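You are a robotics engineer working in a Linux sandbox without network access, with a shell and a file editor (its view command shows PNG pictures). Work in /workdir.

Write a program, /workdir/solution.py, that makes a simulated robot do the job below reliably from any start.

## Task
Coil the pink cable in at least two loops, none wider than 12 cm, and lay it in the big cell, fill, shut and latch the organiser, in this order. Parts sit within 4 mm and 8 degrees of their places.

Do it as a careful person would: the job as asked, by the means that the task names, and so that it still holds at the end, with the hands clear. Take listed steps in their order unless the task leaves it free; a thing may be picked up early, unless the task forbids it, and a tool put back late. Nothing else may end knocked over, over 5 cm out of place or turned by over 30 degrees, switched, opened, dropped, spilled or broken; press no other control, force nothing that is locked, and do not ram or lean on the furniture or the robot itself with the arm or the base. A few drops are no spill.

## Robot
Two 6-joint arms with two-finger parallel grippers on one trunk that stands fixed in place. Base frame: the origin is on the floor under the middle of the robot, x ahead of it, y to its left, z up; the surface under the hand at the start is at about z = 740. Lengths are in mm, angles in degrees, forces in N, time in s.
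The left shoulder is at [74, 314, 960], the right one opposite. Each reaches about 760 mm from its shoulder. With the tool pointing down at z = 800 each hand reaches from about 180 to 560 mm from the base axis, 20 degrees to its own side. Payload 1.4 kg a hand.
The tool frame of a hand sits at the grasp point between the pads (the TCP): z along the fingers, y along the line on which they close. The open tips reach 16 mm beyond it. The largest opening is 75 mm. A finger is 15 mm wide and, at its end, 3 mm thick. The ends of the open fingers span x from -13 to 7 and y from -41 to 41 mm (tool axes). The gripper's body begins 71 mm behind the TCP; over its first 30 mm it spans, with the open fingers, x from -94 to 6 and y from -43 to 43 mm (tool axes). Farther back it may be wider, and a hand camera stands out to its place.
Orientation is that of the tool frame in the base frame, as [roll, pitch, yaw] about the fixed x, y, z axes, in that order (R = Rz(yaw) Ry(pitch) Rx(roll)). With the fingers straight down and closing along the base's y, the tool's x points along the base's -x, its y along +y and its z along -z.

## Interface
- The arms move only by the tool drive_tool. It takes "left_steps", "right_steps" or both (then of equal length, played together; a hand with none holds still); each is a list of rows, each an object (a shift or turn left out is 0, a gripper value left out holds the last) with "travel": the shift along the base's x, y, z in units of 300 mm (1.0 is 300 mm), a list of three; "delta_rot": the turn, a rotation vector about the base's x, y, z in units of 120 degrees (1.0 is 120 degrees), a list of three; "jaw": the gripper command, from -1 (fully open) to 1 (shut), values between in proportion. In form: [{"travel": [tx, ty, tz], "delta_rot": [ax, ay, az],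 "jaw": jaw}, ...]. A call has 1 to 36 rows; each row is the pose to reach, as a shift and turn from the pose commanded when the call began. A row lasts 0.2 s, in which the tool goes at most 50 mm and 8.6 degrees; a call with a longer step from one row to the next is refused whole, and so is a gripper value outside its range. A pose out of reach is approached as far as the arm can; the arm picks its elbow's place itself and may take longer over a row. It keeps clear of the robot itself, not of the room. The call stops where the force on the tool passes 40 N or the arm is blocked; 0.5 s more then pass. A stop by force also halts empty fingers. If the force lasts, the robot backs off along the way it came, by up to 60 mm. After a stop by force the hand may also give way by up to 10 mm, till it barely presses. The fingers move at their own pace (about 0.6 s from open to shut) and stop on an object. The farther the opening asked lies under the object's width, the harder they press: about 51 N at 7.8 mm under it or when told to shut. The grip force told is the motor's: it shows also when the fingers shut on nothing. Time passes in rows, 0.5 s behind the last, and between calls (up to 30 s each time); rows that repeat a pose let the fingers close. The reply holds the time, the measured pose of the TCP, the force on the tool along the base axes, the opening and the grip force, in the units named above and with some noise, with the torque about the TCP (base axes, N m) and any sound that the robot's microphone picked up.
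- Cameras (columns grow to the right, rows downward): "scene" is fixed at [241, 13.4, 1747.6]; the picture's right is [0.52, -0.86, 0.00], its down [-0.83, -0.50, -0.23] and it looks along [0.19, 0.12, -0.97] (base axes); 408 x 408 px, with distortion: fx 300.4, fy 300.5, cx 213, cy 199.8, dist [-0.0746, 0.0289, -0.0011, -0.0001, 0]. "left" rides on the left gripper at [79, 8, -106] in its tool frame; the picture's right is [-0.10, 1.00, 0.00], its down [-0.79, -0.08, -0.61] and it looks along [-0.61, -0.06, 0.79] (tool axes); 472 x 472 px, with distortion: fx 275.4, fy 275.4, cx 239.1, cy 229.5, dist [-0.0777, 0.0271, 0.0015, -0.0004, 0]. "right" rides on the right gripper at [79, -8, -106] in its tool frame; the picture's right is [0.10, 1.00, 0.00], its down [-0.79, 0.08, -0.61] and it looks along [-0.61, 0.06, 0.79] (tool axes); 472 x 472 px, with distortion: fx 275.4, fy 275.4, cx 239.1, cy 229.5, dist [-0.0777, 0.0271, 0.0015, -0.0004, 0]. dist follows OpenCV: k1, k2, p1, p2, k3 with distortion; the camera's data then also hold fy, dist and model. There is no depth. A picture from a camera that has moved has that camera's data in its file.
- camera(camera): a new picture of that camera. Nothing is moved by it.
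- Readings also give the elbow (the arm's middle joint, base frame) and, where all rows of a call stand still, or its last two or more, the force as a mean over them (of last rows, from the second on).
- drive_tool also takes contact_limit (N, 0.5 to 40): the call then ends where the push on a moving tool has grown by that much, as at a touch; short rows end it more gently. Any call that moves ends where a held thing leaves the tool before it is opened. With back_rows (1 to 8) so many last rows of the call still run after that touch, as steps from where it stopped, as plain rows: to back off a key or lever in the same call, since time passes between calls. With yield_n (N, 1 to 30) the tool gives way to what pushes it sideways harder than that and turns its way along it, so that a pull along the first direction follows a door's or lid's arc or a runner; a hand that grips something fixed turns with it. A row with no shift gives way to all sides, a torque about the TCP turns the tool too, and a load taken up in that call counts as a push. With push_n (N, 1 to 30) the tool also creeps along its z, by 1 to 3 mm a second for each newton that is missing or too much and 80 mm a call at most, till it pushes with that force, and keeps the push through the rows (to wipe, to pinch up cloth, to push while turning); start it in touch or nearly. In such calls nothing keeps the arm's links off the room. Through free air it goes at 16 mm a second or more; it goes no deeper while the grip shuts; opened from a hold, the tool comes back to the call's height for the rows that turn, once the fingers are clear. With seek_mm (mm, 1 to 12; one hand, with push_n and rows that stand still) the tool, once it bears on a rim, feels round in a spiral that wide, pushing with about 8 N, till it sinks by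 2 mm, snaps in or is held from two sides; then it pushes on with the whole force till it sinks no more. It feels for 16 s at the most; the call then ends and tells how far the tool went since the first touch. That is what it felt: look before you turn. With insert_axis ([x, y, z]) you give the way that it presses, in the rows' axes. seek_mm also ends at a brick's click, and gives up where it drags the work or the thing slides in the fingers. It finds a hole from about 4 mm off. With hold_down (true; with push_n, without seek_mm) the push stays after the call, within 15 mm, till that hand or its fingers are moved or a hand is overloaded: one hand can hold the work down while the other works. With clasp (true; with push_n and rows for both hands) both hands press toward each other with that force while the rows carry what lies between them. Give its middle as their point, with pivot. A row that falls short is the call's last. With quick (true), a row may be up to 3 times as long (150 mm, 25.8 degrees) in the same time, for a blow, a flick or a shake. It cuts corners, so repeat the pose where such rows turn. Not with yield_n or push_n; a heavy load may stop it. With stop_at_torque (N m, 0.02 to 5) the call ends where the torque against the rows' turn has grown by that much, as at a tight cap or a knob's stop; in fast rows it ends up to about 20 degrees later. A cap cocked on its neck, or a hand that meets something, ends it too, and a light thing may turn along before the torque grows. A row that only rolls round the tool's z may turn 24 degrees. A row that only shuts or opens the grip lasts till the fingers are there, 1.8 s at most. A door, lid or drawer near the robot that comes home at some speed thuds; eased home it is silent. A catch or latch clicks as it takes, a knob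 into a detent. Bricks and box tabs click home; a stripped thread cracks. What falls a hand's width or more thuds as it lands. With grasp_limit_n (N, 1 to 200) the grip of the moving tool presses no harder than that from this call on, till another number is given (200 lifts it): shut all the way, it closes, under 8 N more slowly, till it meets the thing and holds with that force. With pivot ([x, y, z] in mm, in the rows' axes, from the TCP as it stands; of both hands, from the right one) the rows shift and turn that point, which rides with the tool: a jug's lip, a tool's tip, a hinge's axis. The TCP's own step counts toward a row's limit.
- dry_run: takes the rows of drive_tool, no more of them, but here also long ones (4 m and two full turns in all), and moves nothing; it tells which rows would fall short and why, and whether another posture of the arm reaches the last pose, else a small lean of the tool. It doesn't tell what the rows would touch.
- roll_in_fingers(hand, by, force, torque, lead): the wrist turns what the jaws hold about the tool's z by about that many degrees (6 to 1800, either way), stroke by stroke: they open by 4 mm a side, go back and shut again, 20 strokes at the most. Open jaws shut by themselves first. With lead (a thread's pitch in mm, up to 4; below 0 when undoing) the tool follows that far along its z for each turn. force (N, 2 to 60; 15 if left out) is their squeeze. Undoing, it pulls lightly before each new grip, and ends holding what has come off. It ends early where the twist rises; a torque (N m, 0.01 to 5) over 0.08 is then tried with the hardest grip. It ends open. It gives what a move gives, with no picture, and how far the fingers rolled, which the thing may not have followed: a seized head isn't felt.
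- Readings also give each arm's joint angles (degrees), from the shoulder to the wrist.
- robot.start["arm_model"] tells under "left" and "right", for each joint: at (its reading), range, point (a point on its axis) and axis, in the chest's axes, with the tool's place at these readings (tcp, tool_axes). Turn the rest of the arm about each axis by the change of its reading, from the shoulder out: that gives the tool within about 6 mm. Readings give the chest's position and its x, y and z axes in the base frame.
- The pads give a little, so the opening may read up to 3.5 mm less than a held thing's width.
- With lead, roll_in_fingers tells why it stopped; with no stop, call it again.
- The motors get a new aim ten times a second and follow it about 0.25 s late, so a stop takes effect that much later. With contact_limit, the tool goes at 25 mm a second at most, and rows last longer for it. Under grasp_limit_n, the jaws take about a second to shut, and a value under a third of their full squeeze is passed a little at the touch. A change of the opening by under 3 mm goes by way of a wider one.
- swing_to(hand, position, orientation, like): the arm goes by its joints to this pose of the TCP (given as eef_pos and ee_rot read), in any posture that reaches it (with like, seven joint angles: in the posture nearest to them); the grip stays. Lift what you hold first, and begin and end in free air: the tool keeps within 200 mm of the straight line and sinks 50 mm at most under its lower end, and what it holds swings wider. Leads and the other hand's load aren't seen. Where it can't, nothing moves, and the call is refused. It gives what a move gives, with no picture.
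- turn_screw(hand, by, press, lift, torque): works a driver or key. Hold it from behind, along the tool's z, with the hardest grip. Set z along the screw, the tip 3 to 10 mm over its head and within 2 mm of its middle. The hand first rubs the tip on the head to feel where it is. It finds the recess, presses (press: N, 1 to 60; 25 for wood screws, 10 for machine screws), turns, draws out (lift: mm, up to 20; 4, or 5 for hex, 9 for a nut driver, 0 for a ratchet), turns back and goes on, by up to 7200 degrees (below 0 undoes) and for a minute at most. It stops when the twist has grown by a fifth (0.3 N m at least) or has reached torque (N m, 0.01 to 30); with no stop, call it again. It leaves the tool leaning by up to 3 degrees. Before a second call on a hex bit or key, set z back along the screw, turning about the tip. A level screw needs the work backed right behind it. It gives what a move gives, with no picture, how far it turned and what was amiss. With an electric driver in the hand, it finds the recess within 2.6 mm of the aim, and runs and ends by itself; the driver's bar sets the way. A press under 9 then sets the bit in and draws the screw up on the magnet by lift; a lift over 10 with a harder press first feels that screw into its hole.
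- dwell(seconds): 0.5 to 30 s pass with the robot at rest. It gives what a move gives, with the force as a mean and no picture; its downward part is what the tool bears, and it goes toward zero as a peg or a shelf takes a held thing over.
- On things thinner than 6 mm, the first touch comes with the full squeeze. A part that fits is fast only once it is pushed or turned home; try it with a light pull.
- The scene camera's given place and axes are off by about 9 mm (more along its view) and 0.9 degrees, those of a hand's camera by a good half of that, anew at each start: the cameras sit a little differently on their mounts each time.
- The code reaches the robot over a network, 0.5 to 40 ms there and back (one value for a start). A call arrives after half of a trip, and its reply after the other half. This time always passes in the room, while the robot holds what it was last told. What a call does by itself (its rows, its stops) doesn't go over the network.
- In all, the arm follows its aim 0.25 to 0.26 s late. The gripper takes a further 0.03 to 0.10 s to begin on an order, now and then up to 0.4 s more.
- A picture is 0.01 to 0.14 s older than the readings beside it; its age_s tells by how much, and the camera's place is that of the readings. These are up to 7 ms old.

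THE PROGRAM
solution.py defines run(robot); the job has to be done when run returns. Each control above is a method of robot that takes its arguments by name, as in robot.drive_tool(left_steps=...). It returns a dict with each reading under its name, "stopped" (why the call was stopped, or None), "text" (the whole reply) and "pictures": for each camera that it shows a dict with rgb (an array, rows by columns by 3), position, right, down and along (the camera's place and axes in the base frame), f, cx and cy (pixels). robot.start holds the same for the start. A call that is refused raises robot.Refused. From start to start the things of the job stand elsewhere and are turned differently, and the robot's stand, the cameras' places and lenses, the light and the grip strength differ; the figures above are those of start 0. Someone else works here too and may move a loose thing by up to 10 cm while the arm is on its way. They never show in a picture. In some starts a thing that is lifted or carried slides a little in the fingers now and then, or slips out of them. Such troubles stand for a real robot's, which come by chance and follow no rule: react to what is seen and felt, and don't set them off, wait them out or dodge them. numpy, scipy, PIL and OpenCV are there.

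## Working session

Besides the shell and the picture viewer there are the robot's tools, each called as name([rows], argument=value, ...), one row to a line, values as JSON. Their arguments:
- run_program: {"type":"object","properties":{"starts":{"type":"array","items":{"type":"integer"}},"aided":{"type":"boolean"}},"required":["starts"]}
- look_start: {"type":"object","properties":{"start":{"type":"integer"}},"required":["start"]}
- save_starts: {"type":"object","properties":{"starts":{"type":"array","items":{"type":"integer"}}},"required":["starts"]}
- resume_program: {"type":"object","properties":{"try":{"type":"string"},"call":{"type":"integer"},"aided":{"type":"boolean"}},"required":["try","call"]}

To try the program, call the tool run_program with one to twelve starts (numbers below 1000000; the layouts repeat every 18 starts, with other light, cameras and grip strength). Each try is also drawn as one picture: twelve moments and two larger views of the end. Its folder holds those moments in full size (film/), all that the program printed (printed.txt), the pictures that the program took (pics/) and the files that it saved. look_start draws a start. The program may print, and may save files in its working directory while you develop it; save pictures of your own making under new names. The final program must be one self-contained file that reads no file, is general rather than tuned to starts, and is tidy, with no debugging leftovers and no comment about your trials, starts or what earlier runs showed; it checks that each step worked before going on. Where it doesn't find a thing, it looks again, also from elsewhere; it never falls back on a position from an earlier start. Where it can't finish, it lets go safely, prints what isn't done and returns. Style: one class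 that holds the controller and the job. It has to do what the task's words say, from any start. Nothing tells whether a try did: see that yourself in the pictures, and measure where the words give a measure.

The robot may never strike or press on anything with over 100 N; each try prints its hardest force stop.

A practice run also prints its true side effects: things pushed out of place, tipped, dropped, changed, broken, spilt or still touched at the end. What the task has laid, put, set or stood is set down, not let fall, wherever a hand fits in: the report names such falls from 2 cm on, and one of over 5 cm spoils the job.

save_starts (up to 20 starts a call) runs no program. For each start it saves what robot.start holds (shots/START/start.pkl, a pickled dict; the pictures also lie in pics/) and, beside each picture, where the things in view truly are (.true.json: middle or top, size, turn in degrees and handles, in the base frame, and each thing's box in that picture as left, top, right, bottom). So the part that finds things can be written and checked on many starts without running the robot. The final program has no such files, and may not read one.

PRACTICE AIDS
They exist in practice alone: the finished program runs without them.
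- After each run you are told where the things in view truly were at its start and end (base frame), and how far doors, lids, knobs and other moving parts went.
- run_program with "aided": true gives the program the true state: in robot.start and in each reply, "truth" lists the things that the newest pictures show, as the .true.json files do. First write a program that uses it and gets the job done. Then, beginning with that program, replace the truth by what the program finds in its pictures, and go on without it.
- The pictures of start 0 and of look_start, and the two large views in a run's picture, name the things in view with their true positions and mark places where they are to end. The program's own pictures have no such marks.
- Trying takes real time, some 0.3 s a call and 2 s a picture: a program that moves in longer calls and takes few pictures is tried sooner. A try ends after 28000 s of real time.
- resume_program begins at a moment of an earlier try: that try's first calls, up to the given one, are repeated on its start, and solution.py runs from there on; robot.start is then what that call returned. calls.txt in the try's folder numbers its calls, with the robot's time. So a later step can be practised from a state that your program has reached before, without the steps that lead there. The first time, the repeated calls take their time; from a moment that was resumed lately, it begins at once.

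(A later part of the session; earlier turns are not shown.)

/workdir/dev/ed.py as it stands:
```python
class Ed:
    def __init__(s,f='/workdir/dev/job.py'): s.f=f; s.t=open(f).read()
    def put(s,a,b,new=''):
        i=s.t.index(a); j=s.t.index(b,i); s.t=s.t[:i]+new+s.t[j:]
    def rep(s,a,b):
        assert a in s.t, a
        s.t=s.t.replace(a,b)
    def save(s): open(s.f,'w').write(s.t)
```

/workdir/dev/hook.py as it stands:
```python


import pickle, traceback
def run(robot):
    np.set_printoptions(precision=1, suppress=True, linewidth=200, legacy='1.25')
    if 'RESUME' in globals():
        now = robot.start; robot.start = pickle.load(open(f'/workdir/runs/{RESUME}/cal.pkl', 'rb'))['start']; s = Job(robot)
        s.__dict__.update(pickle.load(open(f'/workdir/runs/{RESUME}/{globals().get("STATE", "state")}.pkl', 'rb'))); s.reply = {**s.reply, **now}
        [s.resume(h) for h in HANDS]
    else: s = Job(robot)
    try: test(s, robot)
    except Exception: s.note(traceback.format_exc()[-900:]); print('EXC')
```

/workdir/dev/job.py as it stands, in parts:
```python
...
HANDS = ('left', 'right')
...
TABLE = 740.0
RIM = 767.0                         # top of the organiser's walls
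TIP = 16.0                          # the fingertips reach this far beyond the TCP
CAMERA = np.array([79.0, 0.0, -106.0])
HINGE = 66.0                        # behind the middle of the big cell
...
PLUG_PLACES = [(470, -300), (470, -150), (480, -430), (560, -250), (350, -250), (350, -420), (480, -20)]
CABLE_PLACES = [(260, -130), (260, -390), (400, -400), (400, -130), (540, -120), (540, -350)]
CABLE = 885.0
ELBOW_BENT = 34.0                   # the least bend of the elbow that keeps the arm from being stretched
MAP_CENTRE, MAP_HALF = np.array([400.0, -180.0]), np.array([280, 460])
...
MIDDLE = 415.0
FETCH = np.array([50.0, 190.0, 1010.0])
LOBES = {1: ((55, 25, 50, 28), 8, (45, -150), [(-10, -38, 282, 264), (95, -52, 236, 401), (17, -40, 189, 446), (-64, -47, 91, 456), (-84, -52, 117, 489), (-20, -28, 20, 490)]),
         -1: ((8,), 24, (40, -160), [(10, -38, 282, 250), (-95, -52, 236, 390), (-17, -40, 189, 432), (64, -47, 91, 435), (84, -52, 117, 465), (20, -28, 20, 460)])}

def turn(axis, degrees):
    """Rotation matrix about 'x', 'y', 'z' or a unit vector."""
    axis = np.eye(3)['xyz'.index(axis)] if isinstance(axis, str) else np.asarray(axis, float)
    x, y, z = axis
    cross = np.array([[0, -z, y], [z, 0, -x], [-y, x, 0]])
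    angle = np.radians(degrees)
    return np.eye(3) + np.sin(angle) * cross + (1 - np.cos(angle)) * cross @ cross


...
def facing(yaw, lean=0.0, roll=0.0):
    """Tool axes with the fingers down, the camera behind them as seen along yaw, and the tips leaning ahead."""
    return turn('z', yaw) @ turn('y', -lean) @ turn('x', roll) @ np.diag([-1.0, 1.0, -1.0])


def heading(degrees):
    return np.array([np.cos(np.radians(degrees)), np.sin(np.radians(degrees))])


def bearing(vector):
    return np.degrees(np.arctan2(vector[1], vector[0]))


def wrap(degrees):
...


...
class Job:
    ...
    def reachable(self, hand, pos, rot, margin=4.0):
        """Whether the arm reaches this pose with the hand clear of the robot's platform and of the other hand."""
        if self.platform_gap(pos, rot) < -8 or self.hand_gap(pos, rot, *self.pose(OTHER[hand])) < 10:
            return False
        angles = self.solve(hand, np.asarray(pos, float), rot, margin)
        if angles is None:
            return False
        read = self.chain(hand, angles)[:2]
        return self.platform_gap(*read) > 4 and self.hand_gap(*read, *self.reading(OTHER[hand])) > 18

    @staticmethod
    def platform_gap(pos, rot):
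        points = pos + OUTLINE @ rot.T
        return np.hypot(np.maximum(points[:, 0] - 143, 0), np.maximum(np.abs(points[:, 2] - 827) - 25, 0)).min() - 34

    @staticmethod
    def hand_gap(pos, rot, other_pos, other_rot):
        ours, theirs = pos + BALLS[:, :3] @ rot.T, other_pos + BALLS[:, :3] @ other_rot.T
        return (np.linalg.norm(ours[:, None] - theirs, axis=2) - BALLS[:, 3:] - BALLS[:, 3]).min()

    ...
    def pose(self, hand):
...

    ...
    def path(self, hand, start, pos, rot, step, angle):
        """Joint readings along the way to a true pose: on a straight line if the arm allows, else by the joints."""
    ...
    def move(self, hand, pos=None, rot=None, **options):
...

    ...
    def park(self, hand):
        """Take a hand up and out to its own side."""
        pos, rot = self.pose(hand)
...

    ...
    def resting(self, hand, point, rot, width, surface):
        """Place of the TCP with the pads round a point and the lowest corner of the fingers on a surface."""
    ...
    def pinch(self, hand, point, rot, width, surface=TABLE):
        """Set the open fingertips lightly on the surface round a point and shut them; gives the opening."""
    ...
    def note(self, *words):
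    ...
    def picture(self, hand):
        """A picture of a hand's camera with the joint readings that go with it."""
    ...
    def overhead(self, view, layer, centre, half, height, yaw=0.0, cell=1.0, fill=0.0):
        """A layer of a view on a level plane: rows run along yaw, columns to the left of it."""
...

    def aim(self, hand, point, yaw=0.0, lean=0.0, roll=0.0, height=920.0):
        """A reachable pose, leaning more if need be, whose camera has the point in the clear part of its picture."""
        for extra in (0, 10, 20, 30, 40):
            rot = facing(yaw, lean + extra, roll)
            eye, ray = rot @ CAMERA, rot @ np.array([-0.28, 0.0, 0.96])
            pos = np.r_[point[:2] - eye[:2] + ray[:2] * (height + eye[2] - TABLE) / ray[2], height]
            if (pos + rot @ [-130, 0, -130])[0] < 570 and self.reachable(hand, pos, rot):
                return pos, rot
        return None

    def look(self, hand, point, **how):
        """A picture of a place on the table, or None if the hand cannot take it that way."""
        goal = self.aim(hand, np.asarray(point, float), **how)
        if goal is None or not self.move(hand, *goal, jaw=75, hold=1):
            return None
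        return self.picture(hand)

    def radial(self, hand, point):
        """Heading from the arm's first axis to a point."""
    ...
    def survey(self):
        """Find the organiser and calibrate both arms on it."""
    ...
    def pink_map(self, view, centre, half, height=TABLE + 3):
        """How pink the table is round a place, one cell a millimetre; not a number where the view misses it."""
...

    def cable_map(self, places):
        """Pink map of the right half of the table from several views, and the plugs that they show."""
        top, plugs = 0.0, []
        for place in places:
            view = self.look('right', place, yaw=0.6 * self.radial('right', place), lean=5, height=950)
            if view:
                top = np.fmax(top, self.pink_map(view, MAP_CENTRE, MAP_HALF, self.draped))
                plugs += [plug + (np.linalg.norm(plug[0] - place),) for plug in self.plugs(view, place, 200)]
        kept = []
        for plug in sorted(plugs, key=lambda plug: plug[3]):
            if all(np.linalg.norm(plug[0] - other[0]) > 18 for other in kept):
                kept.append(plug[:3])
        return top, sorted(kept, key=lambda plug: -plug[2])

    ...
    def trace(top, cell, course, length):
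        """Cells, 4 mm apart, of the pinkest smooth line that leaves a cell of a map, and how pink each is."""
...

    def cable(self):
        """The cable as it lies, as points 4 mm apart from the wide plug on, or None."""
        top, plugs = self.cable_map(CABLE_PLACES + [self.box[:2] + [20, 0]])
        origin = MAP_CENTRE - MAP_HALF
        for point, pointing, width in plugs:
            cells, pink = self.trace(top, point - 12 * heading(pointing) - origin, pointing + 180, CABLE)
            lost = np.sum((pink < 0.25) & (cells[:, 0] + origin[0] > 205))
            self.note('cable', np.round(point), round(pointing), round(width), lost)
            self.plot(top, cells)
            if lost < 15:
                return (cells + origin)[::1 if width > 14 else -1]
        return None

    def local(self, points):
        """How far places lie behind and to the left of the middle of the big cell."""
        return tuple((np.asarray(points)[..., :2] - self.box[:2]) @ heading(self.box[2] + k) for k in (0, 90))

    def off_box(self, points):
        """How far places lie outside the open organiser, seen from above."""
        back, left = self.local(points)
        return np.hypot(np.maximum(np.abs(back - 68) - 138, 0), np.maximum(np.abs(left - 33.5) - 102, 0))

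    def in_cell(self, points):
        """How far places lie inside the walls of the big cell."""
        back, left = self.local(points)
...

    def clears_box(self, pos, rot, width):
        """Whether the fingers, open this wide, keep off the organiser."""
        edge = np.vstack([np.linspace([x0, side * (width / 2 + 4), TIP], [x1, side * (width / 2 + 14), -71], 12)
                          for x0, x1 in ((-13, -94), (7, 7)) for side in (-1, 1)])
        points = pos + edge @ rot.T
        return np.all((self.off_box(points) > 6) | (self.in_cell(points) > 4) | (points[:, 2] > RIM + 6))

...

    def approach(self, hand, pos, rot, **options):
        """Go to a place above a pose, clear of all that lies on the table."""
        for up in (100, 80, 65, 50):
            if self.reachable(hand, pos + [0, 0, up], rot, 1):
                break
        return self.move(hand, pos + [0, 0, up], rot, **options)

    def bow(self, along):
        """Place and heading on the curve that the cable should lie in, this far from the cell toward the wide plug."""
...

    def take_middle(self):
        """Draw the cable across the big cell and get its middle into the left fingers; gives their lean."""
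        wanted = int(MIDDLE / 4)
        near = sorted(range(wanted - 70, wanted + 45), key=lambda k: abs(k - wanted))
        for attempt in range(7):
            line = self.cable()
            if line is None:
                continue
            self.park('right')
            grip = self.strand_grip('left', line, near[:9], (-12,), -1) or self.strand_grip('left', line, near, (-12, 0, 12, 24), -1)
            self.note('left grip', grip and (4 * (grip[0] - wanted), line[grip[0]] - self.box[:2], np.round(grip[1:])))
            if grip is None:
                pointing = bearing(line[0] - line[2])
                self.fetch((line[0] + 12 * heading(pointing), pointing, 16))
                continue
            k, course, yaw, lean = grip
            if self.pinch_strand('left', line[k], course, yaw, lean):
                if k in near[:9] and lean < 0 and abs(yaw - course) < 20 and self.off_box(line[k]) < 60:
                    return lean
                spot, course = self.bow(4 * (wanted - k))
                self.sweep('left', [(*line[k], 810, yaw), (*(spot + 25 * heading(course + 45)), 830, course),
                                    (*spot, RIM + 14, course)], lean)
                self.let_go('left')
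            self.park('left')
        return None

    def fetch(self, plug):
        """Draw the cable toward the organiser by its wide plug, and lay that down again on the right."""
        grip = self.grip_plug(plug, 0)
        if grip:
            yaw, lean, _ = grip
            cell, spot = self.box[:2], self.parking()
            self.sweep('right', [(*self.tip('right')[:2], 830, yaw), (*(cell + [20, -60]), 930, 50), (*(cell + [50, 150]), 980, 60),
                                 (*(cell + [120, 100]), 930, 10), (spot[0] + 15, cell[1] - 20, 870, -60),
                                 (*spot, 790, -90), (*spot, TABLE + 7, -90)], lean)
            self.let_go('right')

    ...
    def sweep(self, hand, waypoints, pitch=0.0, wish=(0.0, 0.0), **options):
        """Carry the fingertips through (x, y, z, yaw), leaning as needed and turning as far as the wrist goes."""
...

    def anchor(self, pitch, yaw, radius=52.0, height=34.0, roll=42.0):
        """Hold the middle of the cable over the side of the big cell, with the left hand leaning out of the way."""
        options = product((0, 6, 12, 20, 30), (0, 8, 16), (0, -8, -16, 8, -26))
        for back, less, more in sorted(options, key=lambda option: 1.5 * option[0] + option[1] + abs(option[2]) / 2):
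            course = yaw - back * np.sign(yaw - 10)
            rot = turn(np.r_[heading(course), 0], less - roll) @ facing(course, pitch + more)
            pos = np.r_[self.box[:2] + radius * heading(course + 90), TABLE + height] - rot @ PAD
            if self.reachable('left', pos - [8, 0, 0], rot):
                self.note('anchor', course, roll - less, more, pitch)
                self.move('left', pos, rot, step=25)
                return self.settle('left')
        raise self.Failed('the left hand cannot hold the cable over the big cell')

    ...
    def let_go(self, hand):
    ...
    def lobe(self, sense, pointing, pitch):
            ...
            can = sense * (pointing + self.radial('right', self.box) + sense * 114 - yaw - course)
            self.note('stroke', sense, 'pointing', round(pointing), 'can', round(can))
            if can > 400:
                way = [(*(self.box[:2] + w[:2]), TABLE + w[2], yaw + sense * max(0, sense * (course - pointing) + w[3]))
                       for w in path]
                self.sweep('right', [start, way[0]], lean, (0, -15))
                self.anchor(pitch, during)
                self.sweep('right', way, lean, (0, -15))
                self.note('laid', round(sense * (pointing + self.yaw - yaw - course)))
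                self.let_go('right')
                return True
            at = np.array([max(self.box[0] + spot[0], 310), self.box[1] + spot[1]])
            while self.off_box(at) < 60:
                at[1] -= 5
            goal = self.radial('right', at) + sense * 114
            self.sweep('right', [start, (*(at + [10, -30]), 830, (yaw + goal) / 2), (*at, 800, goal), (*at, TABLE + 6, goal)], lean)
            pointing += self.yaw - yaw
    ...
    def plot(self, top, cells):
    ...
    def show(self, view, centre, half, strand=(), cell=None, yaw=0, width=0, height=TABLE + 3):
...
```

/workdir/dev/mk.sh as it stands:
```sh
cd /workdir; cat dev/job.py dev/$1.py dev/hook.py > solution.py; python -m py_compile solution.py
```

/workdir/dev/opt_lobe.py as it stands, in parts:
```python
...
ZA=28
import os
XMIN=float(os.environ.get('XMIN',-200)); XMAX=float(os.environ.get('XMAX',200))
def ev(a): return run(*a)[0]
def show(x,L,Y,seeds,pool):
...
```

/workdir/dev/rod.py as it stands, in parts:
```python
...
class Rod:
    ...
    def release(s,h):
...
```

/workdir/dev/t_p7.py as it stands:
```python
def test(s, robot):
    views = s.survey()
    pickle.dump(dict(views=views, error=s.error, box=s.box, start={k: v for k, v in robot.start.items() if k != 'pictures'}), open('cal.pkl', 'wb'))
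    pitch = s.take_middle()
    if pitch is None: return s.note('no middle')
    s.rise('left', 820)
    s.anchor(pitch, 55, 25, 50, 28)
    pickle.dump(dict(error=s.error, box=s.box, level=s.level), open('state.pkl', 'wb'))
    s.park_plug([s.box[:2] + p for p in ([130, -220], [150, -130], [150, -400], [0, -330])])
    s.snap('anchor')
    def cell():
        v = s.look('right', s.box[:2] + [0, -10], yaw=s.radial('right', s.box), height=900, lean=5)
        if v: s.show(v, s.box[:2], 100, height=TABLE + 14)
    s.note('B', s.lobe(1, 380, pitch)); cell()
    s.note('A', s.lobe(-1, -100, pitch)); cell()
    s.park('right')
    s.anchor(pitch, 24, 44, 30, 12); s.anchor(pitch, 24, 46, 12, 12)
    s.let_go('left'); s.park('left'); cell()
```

View /workdir/v/a.png

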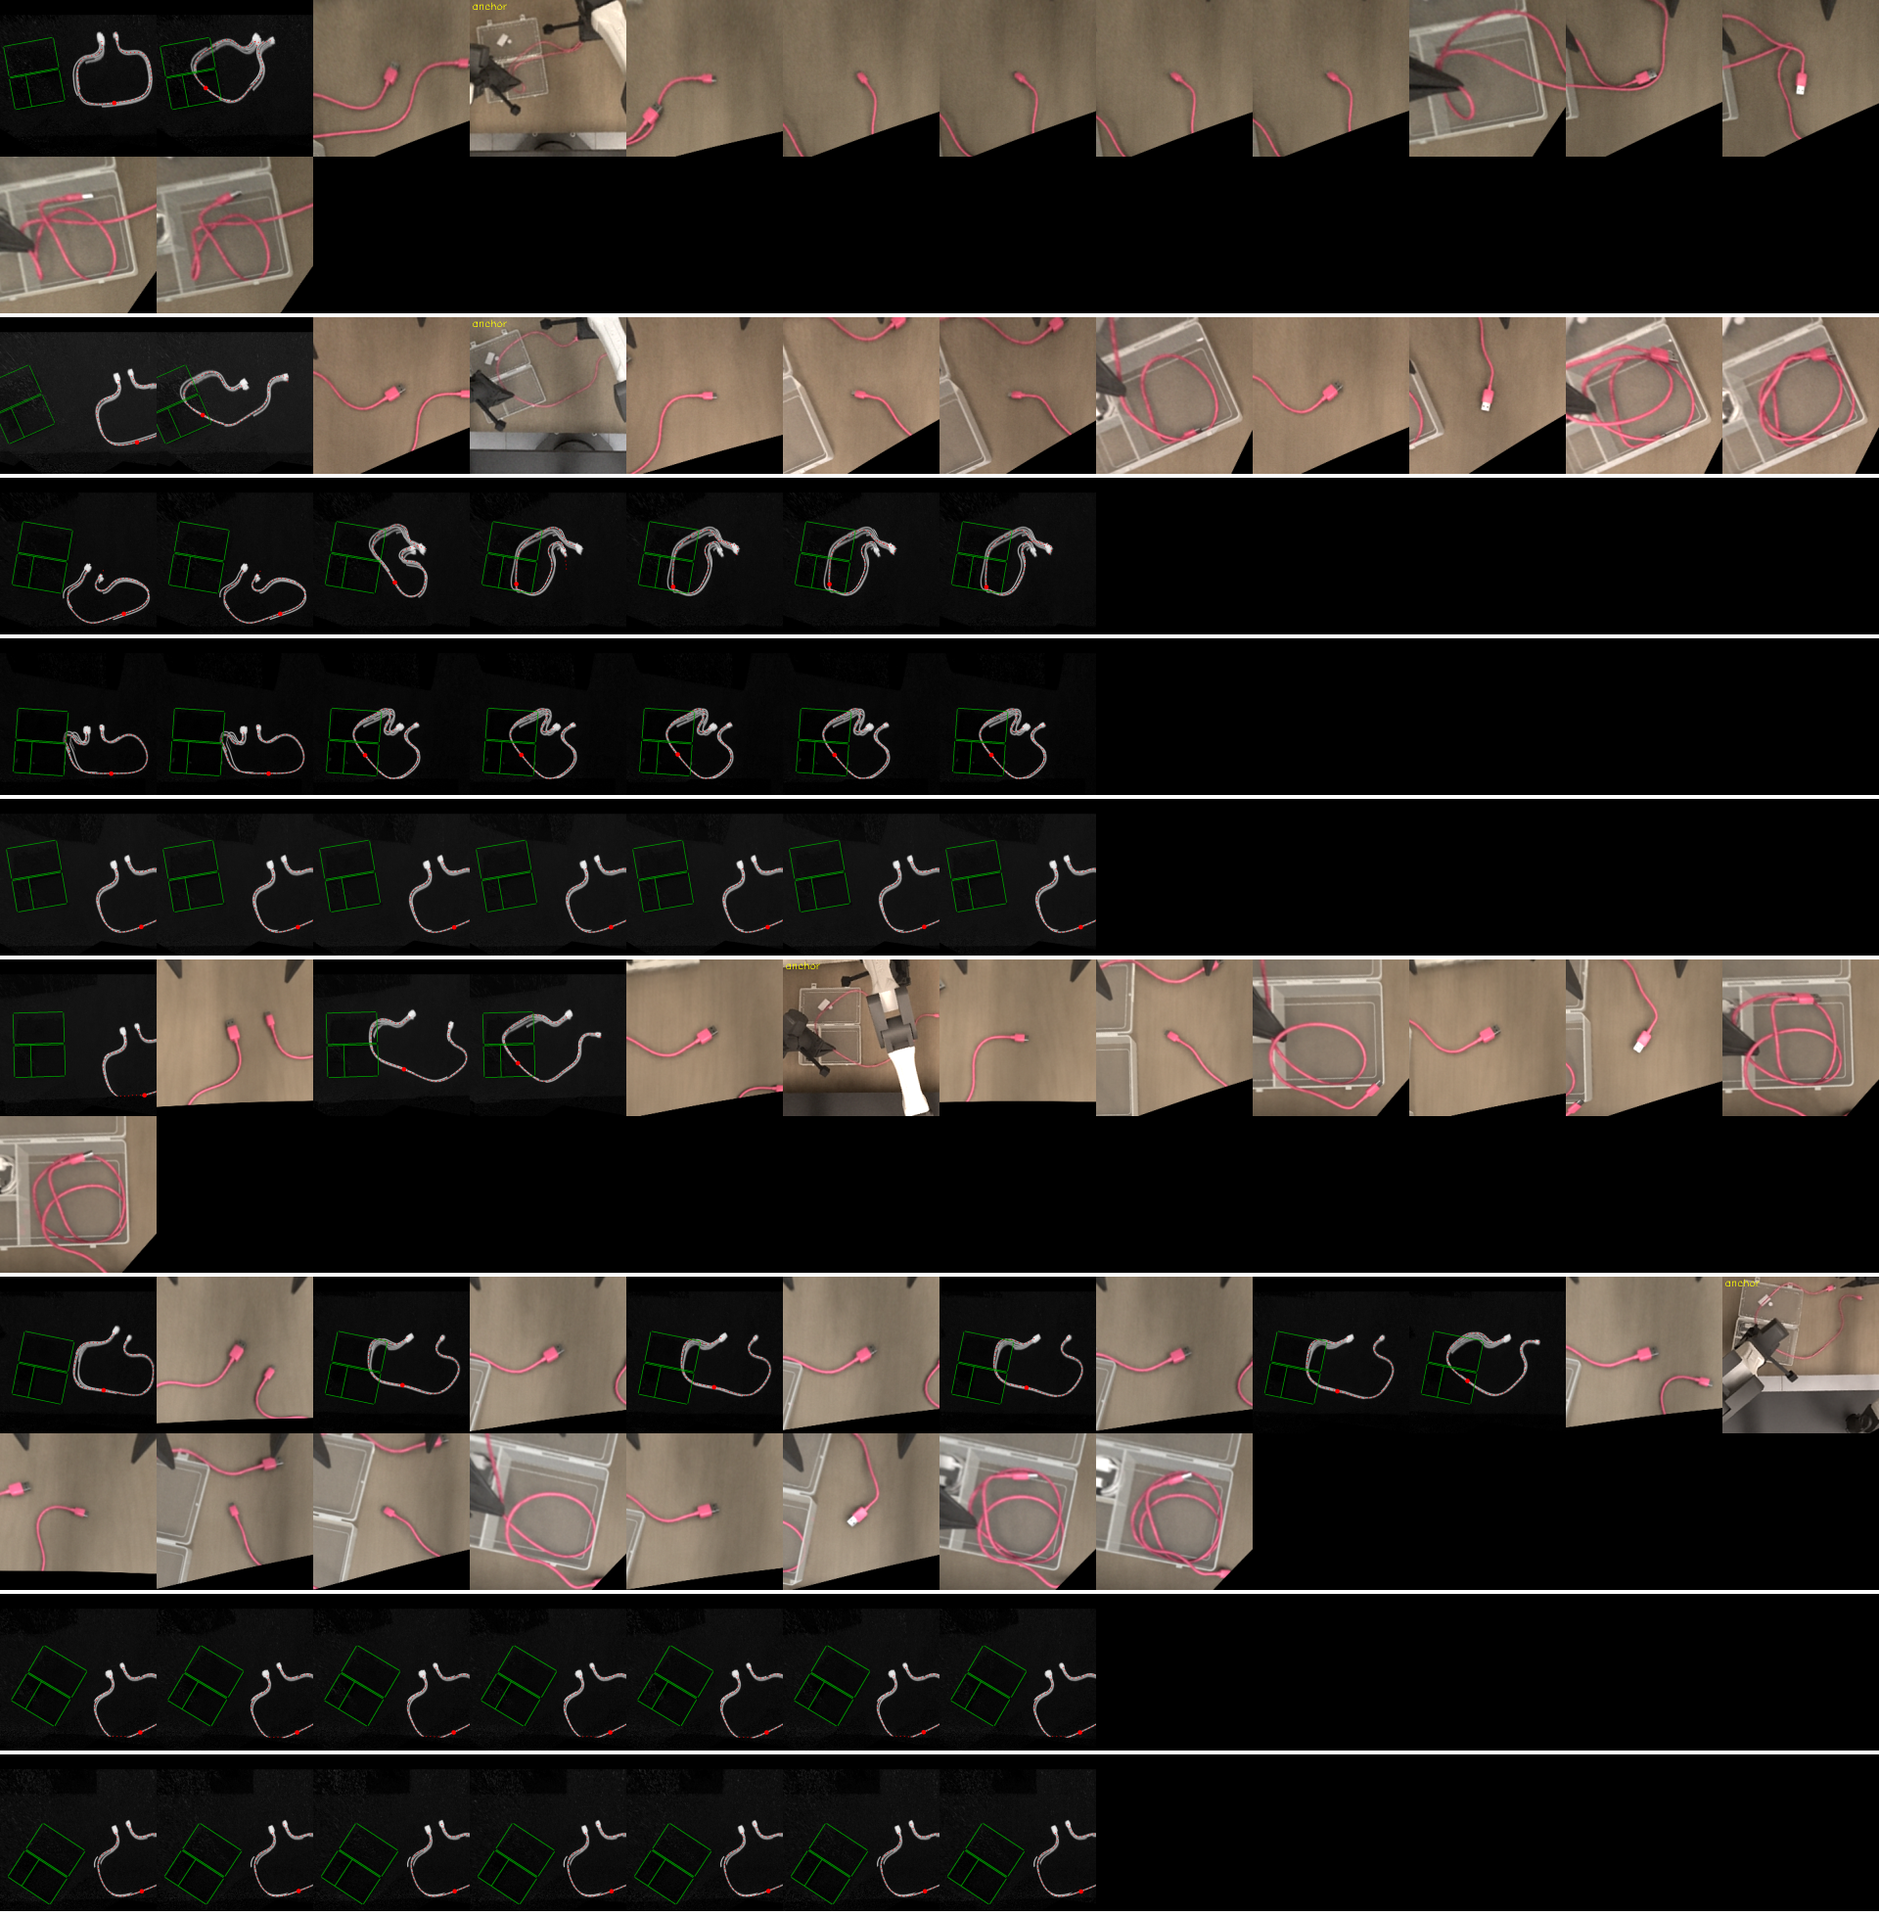

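```bash
cd /workdir
python - <<'P'
import sys; sys.path.insert(0,'dev')
from ed import Ed
e=Ed()
e.put("    def aim(","    def look(",'''    def aim(self, hand, point, yaw=0.0, lean=0.0, roll=0.0, height=920.0, tilt=np.eye(3)):
        """A reachable pose, leaning more if need be, whose camera has the point in the clear part of its picture."""
        for extra in (0, 10, 20, 30, 40):
            rot = tilt @ facing(yaw, lean + extra, roll)
            eye, ray = rot @ CAMERA, rot @ np.array([-0.28, 0.0, 0.96])
            pos = np.r_[point[:2] - eye[:2] + ray[:2] * (height + eye[2] - TABLE) / ray[2], height]
            if (pos + rot @ [-130, 0, -130])[0] < 570 and self.reachable(hand, pos, rot):
                return pos, rot
        return None

''')
e.put("    def cable_map(","    @staticmethod\n    def trace(",'''    def cable_map(self, views):
        """Pink map of the right half of the table from several views, and the plugs that they show."""
        top, plugs = 0.0, []
        for place, view in views:
            top = np.fmax(top, self.pink_map(view, MAP_CENTRE, MAP_HALF, self.draped))
            plugs += [plug + (np.linalg.norm(plug[0] - place),) for plug in self.plugs(view, place, 200)]
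        kept = []
        for plug in sorted(plugs, key=lambda plug: plug[3]):
            if all(np.linalg.norm(plug[0] - other[0]) > 18 for other in kept):
                kept.append(plug[:3])
        return top, sorted(kept, key=lambda plug: -plug[2])

''')
e.put("    def cable(","    def local(",'''    def cable(self):
        """The cable as it lies, as points 4 mm apart that run anticlockwise from plug to plug, or None."""
        near, far = max(self.box[0] - 50, 250), min(self.box[0] + 160, 540)
        views, origin = [], MAP_CENTRE - MAP_HALF
        for places in ([(near, -30), (far, -60), (far, -290), (near, -270)], [(near, -470), (far, -470)]):
            for x, y in places:
                place = np.array([x, self.box[1] + y])
                view = self.look('right', place, yaw=0.6 * self.radial('right', place), lean=5, height=950)
                views += [(place, view)] if view else []
            top, plugs = self.cable_map(views)
            for point, pointing, width in plugs:
                cells, pink = self.trace(top, point - 12 * heading(pointing) - origin, pointing + 180, CABLE)
                line = cells + origin
                lost = np.sum((pink < 0.25) & (line[:, 0] > 205))
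                ends = [other for other in plugs if other[0] is not point and np.linalg.norm(other[0] - line[-1]) < 45]
                self.note('cable', np.round(point), round(pointing), round(width), lost, len(ends))
                if lost < 12 and (ends or len(views) > 4):
                    line = line[::1 if cv2.contourArea(np.float32(line), True) > 0 else -1]
                    self.plot(top, line - origin)
                    return line
        self.plot(top, np.zeros((0, 2)))
        return None

''')
e.put("    def clears_box(","    def approach(",'''    def relief(self, points):
        """Height of the table and the open organiser under these places, its walls taken thick."""
        back, left = self.local(points)
        lid = RIM - 0.146 * (back - HINGE)
        return np.select([self.in_cell(points) > 4, (np.abs(back) < 70) & (np.abs(left - 33.5) < 107),
                          (np.abs(back - 130) < 55) & (np.abs(left - 33.5) < 94), self.off_box(points) < 6],
                         [TABLE + 2, RIM, lid - 6, lid], TABLE)

    def clears_box(self, pos, rot, width):
        """Whether the fingers, open this wide, keep off the organiser."""
        edge = np.vstack([np.linspace([x0, side * (width / 2 + 3), TIP], [x1, side * (width / 2 + 14), -71], 12)
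                          for x0, x1 in ((-9, -94), (7, 7)) for side in (-1, 1)])
        points = pos + edge @ rot.T
        return np.all(points[:, 2] > np.where(self.relief(points) > TABLE + 2, self.relief(points) - 3, 0))

    def strand_grip(self, hand, line, indices, leans, flips=(0,), asides=(0, -15, 15)):
        """The first of these points of the cable that a hand can pinch cleanly, with its heading, the yaw and the lean."""
        for k in indices:
            others = np.delete(line, slice(max(k - 9, 0), k + 10), 0)
            if np.linalg.norm(others - line[k], axis=1).min() < 22 or self.relief(line[k]) == RIM:
                continue
            surface = RIM - 8 if self.in_cell(line[k]) > 0 else self.relief(line[k])
            course = bearing(line[k - 3] - line[k + 3])
            for aside, lean, flip in product(asides, leans, flips):
                rot = facing(course + flip + aside, lean)
                pos = self.resting(hand, line[k], rot, 28, surface)
                if self.clears_box(pos, rot, 28) and all(self.reachable(hand, pos + shift, rot, 6) for shift in ([-8, 0, -8], [0, 0, 50])):
                    return k, course, course + flip + aside, lean
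        return None

    def locate_strand(self, point, course):
        """Place in space of the strand near a point, from a view on either side of it, or None."""
        for hand, aside, side in product(HANDS, (0, 35, -35), (0, 12, -12)):
            hows = [dict(yaw=self.radial(hand, point) + aside, height=885, tilt=turn(np.r_[heading(course), 0], side + tilt))
                    for tilt in (-15, 15)]
            if all(self.aim(hand, point, **how) for how in hows):
                break
        views = [self.look(hand, point, **how) for how in hows]
        if hand == 'right':
            self.park(hand)
        if None in views:
            return None
        best = (0.0, None)
        for height, swing in product(np.arange(TABLE + 3, 815, 2.5), np.arange(-20, 21, 4.0)):
            first, second = (self.overhead(view, view['pink'], point, (14, 22), height, course + swing).clip(0, 0.8)
                             for view in views)
            match = ndi.uniform_filter1d(np.minimum(first, second).mean(0), 3) - 0.003 * np.abs(np.arange(-22, 23))
            if match.max() > best[0]:
                best = match.max(), np.r_[point + (match.argmax() - 22) * heading(course + swing + 90), height]
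        self.note('strand', hand, point, round(course), round(best[0], 2), best[1])
        return best[1] if best[0] > 0.3 else None

    def pinch_strand(self, hand, point, course, yaw, lean):
        """Pinch the bare cable, on the table or where it spans the organiser; False if it is not found there."""
        rot = facing(yaw, lean)
        point = np.r_[point, TABLE + 2] if self.off_box(point) > 110 else self.locate_strand(point, course)
        if point is None:
            return False
        floor = float(self.relief(point))
        pos = self.resting(hand, point, rot, 28, max(point[2] - 8, floor))
        if not self.approach(hand, pos, rot, jaw=28):
            return False
        if point[2] < floor + 9:
            self.pinch(hand, point, rot, 28, floor)
            return True
        self.move(hand, pos + [0, 0, 25], rot, step=25)
        lag = np.clip(self.pose(hand)[0] - self.target[hand][0], -8, 8)
        self.move(hand, pos - lag, step=15, hold=1)
        return self.move(hand, jaw=0, hold=3)

''')
e.put("    def take_middle(","    def fetch(",'''    def take_middle(self):
        """Draw the cable across the big cell and get its middle into the left fingers; gives their lean."""
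        wanted = int(MIDDLE / 4)
        near = sorted(range(wanted - 70, wanted + 45), key=lambda k: abs(k - wanted))
        missed = False
        for attempt in range(8):
            line = self.cable()
            if line is None:
                continue
            self.park('right')
            grip = final = self.strand_grip('left', line, [k for k in near[:9] if self.off_box(line[k]) < 60], (-12,))
            grip = grip or self.strand_grip('left', line, near, (0, -12, 12, 24), (0, 180))
            self.note('left grip', grip and (4 * (grip[0] - wanted), line[grip[0]] - self.box[:2], np.round(grip[1:])))
            if grip is None or missed:
                pointing, missed = bearing(line[0] - line[2]), False
                self.fetch((line[0] + 12 * heading(pointing), pointing, 16))
                continue
            k, course, yaw, lean = grip
            missed = not self.pinch_strand('left', line[k], course, yaw, lean)
            if not missed:
                if final:
                    return lean
                spot, new = self.bow(4 * (wanted - k))
                turned = self.radial('left', line[k]) + wrap(yaw - self.radial('left', line[k]))
                self.sweep('left', [(*line[k], 810, turned), (*(spot + 25 * heading(new + 45)), 830, turned + wrap(new - course)),
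                                    (*spot, RIM + 14, turned + wrap(new - course))], lean)
                self.let_go('left')
            self.park('left')
        return None

''')
e.put("LOBES = {","\n\ndef turn(",'''LOBES = {1: ((55, 25, 50, 28), 8, (45, -150), [(-10, -38, 282, 264), (95, -52, 236, 401), (17, -40, 189, 446), (-64, -47, 91, 456), (-84, -52, 117, 489), (-22, -26, 36, 490), (-14, -22, 9, 490)]),
         -1: ((8,), 24, (40, -160), [(10, -38, 282, 250), (-95, -52, 236, 390), (-17, -40, 189, 432), (64, -47, 91, 435), (84, -52, 117, 465), (22, -26, 36, 460), (16, -24, 14, 460)])}
''')
e.rep("FETCH = np.array([50.0, 190.0, 1010.0])\n","ANCHOR = [52.0, 34.0]\n")
e.rep("CABLE_PLACES = [(260, -130), (260, -390), (400, -400), (400, -130), (540, -120), (540, -350)]\n","")
e.rep("radius=52.0, height=34.0, roll=42.0):","radius=None, height=None, roll=42.0):\n        radius, height = radius or ANCHOR[0], height or ANCHOR[1]")
e.rep('''                self.note('laid', round(''','''                self.anchor(pitch, during, 46, 22)
                self.note('laid', round(''')
e.rep("self.note('anchor', course, roll - less, more, pitch)","(back or less or more) and self.note('anchor', course, roll - less, more, pitch)")
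e.save()
t=Ed('/workdir/dev/t_p7.py'); t.rep("    views = s.survey()","    import os\n    if int(os.getcwd().split('start')[-1]) // 18 % 2: ANCHOR[:] = 48, 26\n    views = s.survey()"); t.save()
P
sh dev/mk.sh t_p7; python -c "
import cv2,numpy as np; print(cv2.contourArea(np.float32([[0,0],[1,0],[1,1]]),True))"
```

```text
0.5
```

run_program(starts=[0,20,24,7,27,13,32], aided=true)

```text
start 0: the program ran to its end; ended at 267 s after 175 calls; force stops 0; side effects: none; picture: runs/050_start0/film.png
truly, at the start (base frame, mm): pink cable middle [443.0, -170.0, 742.0]; big cell top [400.0, 96.0, 742.0], turned -81.0 degrees; guest cable organiser middle [393.0, 128.0, 753.0], turned -81.0 degrees; strapped white cable middle [416.0, 199.0, 752.0], turned -81.0 degrees; strapped white cable middle [454.0, 375.0, 750.0], turned -124.0 degrees; organiser lid middle [524.0, 148.0, 751.0], turned to 188.4 degrees (shut 0.0, open 200.0); wide pink plug middle [600.0, -125.0, 744.0], turned -85.0 degrees
truly, at the end (base frame, mm): pink cable middle [394.0, 101.0, 750.0]; big cell top [397.0, 97.0, 742.0], turned -81.0 degrees; guest cable organiser middle [390.0, 130.0, 753.0], turned -81.0 degrees; strapped white cable middle [413.0, 201.0, 752.0], turned -81.0 degrees; strapped white cable middle [454.0, 375.0, 750.0], turned -124.0 degrees; small pink plug middle [347.0, 72.0, 749.0], turned -164.0 degrees; wide pink plug middle [452.0, 85.0, 752.0], turned -149.0 degrees; organiser lid middle [521.0, 151.0, 751.0], turned to 188.4 degrees (shut 0.0, open 200.0); left organiser latch middle [585.0, 217.0, 743.0], turned to 88.3 degrees (shut 0.0, open 110.0); leaflet middle [792.0, 131.0, 873.0], turned -85.0 degrees
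truly, parts that move: organiser lid turns from 0 (shut) to 200 (open) degrees: 188.4 at the start, 188.4 to 188.4 on the way, 188.4 at the end; right organiser latch turns from 0 (shut) to 110 (open) degrees: 88 at the start, 88 to 88.2 on the way, 88.2 at the end; left organiser latch turns from 0 (shut) to 110 (open) degrees: 88 at the start, 88 to 88.3 on the way, 88.3 at the end

start 20: the program ran to its end; ended at 146 s after 130 calls; force stops 0; side effects: none; picture: runs/050_start20/film.png
truly, at the start (base frame, mm): pink cable middle [352.0, -336.0, 742.0]; big cell top [382.0, 11.0, 742.0], turned -81.0 degrees; guest cable organiser middle [375.0, 43.0, 753.0], turned -81.0 degrees; strapped white cable middle [397.0, 115.0, 752.0], turned -81.0 degrees; strapped white cable middle [335.0, 274.0, 750.0], turned -89.0 degrees; wide pink plug middle [490.0, -249.0, 744.0], turned -68.0 degrees; organiser lid middle [505.0, 65.0, 751.0], turned to 188.4 degrees (shut 0.0, open 200.0); small pink plug middle [512.0, -305.0, 743.0], turned -68.0 degrees
truly, at the end (base frame, mm): pink cable middle [352.0, -336.0, 742.0]; big cell top [382.0, 11.0, 742.0], turned -81.0 degrees; guest cable organiser middle [375.0, 43.0, 753.0], turned -81.0 degrees; strapped white cable middle [397.0, 115.0, 752.0], turned -81.0 degrees; strapped white cable middle [335.0, 274.0, 750.0], turned -89.0 degrees; small pink plug middle [512.0, -305.0, 743.0], turned -68.0 degrees; wide pink plug middle [490.0, -249.0, 744.0], turned -68.0 degrees
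truly, parts that move: organiser lid turns from 0 (shut) to 200 (open) degrees: 188.4 at the start, 188.4 to 188.4 on the way, 188.4 at the end; left organiser latch turns from 0 (shut) to 110 (open) degrees: 88 at the start, 88 to 88 on the way, 88 at the end; right organiser latch turns from 0 (shut) to 110 (open) degrees: 88 at the start, 88 to 88 on the way, 88 at the end

start 24: the program ran to its end; ended at 315 s after 205 calls; force stops 0; side effects: none; picture: runs/050_start24/film.png
truly, at the start (base frame, mm): pink cable middle [392.0, -352.0, 742.0]; big cell top [322.0, -91.0, 742.0], turned -100.0 degrees; guest cable organiser middle [327.0, -58.0, 753.0], turned -100.0 degrees; strapped white cable middle [371.0, 2.0, 752.0], turned -100.0 degrees; strapped white cable middle [527.0, 115.0, 750.0], turned 58.0 degrees; organiser lid middle [457.0, -82.0, 751.0], turned to 188.4 degrees (shut 0.0, open 200.0); wide pink plug middle [545.0, -359.0, 744.0], turned -122.0 degrees; small pink plug middle [513.0, -410.0, 743.0], turned -122.0 degrees
truly, at the end (base frame, mm): pink cable middle [301.0, -92.0, 752.0]; big cell top [319.0, -94.0, 742.0], turned -98.0 degrees; guest cable organiser middle [322.0, -61.0, 753.0], turned -98.0 degrees; strapped white cable middle [365.0, 0.0, 752.0], turned -98.0 degrees; strapped white cable middle [527.0, 115.0, 750.0], turned 58.0 degrees; small pink plug middle [290.0, -149.0, 755.0], turned -131.0 degrees; wide pink plug middle [357.0, -62.0, 752.0], turned -124.0 degrees; organiser lid middle [453.0, -79.0, 751.0], turned to 188.4 degrees (shut 0.0, open 200.0); left organiser latch middle [533.0, -33.0, 743.0], turned to 88.3 degrees (shut 0.0, open 110.0)
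truly, parts that move: organiser lid turns from 0 (shut) to 200 (open) degrees: 188.4 at the start, 188.4 to 188.5 on the way, 188.4 at the end; left organiser latch turns from 0 (shut) to 110 (open) degrees: 88 at the start, 88 to 88.3 on the way, 88.3 at the end; right organiser latch turns from 0 (shut) to 110 (open) degrees: 88 at the start, 88 to 88.3 on the way, 88.3 at the end

start 7: the program ran to its end; ended at 332 s after 225 calls; force stops 0; side effects: none; picture: runs/050_start7/film.png
truly, at the start (base frame, mm): pink cable middle [304.0, -326.0, 742.0]; big cell top [289.0, 10.0, 742.0], turned -118.0 degrees; guest cable organiser middle [303.0, 40.0, 753.0], turned -118.0 degrees; strapped white cable middle [364.0, 83.0, 752.0], turned -118.0 degrees; strapped white cable middle [271.0, 245.0, 750.0], turned -178.0 degrees; organiser lid middle [420.0, -22.0, 751.0], turned to 188.4 degrees (shut 0.0, open 200.0); right organiser latch middle [458.0, -106.0, 743.0], turned to 88.0 degrees (shut 0.0, open 110.0); wide pink plug middle [431.0, -223.0, 744.0], turned -62.0 degrees; small pink plug middle [459.0, -276.0, 743.0], turned -62.0 degrees; left organiser latch middle [511.0, -7.0, 743.0], turned to 88.0 degrees (shut 0.0, open 110.0); leaflet middle [670.0, 129.0, 873.0], turned -79.0 degrees
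truly, at the end (base frame, mm): pink cable middle [279.0, 8.0, 747.0]; big cell top [289.0, 7.0, 742.0], turned -117.0 degrees; guest cable organiser middle [303.0, 38.0, 753.0], turned -117.0 degrees; strapped white cable middle [363.0, 82.0, 752.0], turned -117.0 degrees; strapped white cable middle [271.0, 245.0, 750.0], turned -178.0 degrees; small pink plug middle [293.0, -54.0, 750.0], turned -120.0 degrees; wide pink plug middle [335.0, 28.0, 750.0], turned -140.0 degrees; organiser lid middle [420.0, -23.0, 751.0], turned to 188.4 degrees (shut 0.0, open 200.0); right organiser latch middle [460.0, -106.0, 743.0], turned to 88.3 degrees (shut 0.0, open 110.0); leaflet middle [670.0, 129.0, 873.0], turned -79.0 degrees
truly, parts that move: organiser lid turns from 0 (shut) to 200 (open) degrees: 188.4 at the start, 188.4 to 188.4 on the way, 188.4 at the end; right organiser latch turns from 0 (shut) to 110 (open) degrees: 88 at the start, 88 to 88.3 on the way, 88.3 at the end; left organiser latch turns from 0 (shut) to 110 (open) degrees: 88 at the start, 88 to 88.3 on the way, 88.3 at the end

start 27: the program ran to its end; ended at 273 s after 171 calls; force stops 0; side effects: none; picture: runs/050_start27/film.png
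truly, at the start (base frame, mm): pink cable middle [312.0, -261.0, 742.0]; big cell top [240.0, 100.0, 742.0], turned -124.0 degrees; guest cable organiser middle [258.0, 129.0, 753.0], turned -124.0 degrees; strapped white cable middle [323.0, 166.0, 752.0], turned -124.0 degrees; strapped white cable middle [354.0, 325.0, 750.0], turned 33.0 degrees; organiser lid middle [367.0, 55.0, 751.0], turned to 188.4 degrees (shut 0.0, open 200.0); wide pink plug middle [452.0, -177.0, 744.0], turned -70.0 degrees; small pink plug middle [472.0, -233.0, 743.0], turned -70.0 degrees; leaflet middle [689.0, 101.0, 873.0], turned -90.0 degrees
truly, at the end (base frame, mm): pink cable middle [253.0, 65.0, 758.0]; big cell top [206.0, 184.0, 742.0], turned -143.0 degrees; guest cable organiser middle [231.0, 205.0, 753.0], turned -143.0 degrees; strapped white cable middle [306.0, 218.0, 752.0], turned -143.0 degrees; strapped white cable middle [354.0, 325.0, 750.0], turned 33.0 degrees; small pink plug middle [230.0, 67.0, 761.0], turned 155.0 degrees; wide pink plug middle [272.0, 90.0, 762.0], turned -109.0 degrees; organiser lid middle [310.0, 99.0, 751.0], turned to 188.4 degrees (shut 0.0, open 200.0); right organiser latch middle [310.0, 7.0, 744.0], turned to 83.0 degrees (shut 0.0, open 110.0); left organiser latch middle [399.0, 74.0, 744.0], turned to 84.3 degrees (shut 0.0, open 110.0)
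truly, parts that move: organiser lid turns from 0 (shut) to 200 (open) degrees: 188.4 at the start, 188.4 to 200 on the way, 188.4 at the end; right organiser latch turns from 0 (shut) to 110 (open) degrees: 88 at the start, 82.7 to 88 on the way, 83 at the end; left organiser latch turns from 0 (shut) to 110 (open) degrees: 88 at the start, 83.8 to 88 on the way, 84.3 at the end

start 13: the program ran to its end; ended at 259 s after 193 calls; force stops 0; side effects: none; picture: runs/050_start13/film.png
truly, at the start (base frame, mm): pink cable middle [277.0, -136.0, 742.0]; big cell top [363.0, 90.0, 742.0], turned -100.0 degrees; guest cable organiser middle [366.0, 123.0, 753.0], turned -100.0 degrees; strapped white cable middle [410.0, 183.0, 752.0], turned -100.0 degrees; strapped white cable middle [439.0, 411.0, 750.0], turned 117.0 degrees; small pink plug middle [364.0, -117.0, 743.0], turned -127.0 degrees; wide pink plug middle [401.0, -70.0, 744.0], turned -127.0 degrees; organiser lid middle [497.0, 101.0, 751.0], turned to 188.4 degrees (shut 0.0, open 200.0)
truly, at the end (base frame, mm): pink cable middle [258.0, 265.0, 749.0]; big cell top [361.0, 91.0, 742.0], turned -100.0 degrees; guest cable organiser middle [365.0, 125.0, 753.0], turned -100.0 degrees; strapped white cable middle [409.0, 185.0, 752.0], turned -100.0 degrees; strapped white cable middle [439.0, 411.0, 750.0], turned 117.0 degrees; wide pink plug middle [405.0, -9.0, 753.0], turned 28.0 degrees; organiser lid middle [495.0, 103.0, 751.0], turned to 188.4 degrees (shut 0.0, open 200.0); small pink plug middle [284.0, 531.0, 743.0], turned 136.0 degrees; leaflet middle [719.0, 193.0, 873.0], turned -75.0 degrees
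truly, parts that move: organiser lid turns from 0 (shut) to 200 (open) degrees: 188.4 at the start, 188.4 to 188.4 on the way, 188.4 at the end; right organiser latch turns from 0 (shut) to 110 (open) degrees: 88 at the start, 88 to 88.1 on the way, 88.1 at the end; left organiser latch turns from 0 (shut) to 110 (open) degrees: 88 at the start, 88 to 88 on the way, 88 at the end

start 32: the program ran to its end; ended at 290 s after 185 calls; force stops 0; side effects: none; picture: runs/050_start32/film.png
truly, at the start (base frame, mm): pink cable middle [286.0, -313.0, 742.0]; big cell top [257.0, -89.0, 742.0], turned -94.0 degrees; guest cable organiser middle [257.0, -56.0, 753.0], turned -94.0 degrees; strapped white cable middle [295.0, 8.0, 752.0], turned -94.0 degrees; strapped white cable middle [378.0, 288.0, 750.0], turned 118.0 degrees; small pink plug middle [384.0, -303.0, 743.0], turned -87.0 degrees; wide pink plug middle [380.0, -243.0, 744.0], turned -87.0 degrees; organiser lid middle [389.0, -65.0, 751.0], turned to 188.4 degrees (shut 0.0, open 200.0); leaflet middle [657.0, -172.0, 873.0], turned -100.0 degrees
truly, at the end (base frame, mm): pink cable middle [237.0, -95.0, 754.0]; big cell top [253.0, -89.0, 742.0], turned -92.0 degrees; guest cable organiser middle [252.0, -56.0, 753.0], turned -92.0 degrees; strapped white cable middle [288.0, 10.0, 752.0], turned -92.0 degrees; strapped white cable middle [378.0, 288.0, 750.0], turned 118.0 degrees; small pink plug middle [232.0, -146.0, 750.0], turned -110.0 degrees; wide pink plug middle [294.0, -94.0, 751.0], turned -149.0 degrees; organiser lid middle [385.0, -60.0, 751.0], turned to 188.4 degrees (shut 0.0, open 200.0); right organiser latch middle [456.0, -118.0, 743.0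], turned to 88.3 degrees (shut 0.0, open 110.0); left organiser latch middle [460.0, -7.0, 743.0], turned to 88.3 degrees (shut 0.0, open 110.0); leaflet middle [657.0, -172.0, 873.0], turned -100.0 degrees
truly, parts that move: organiser lid turns from 0 (shut) to 200 (open) degrees: 188.4 at the start, 188.4 to 188.4 on the way, 188.4 at the end; right organiser latch turns from 0 (shut) to 110 (open) degrees: 88 at the start, 88 to 88.3 on the way, 88.3 at the end; left organiser latch turns from 0 (shut) to 110 (open) degrees: 88 at the start, 88 to 88.3 on the way, 88.3 at the end
```

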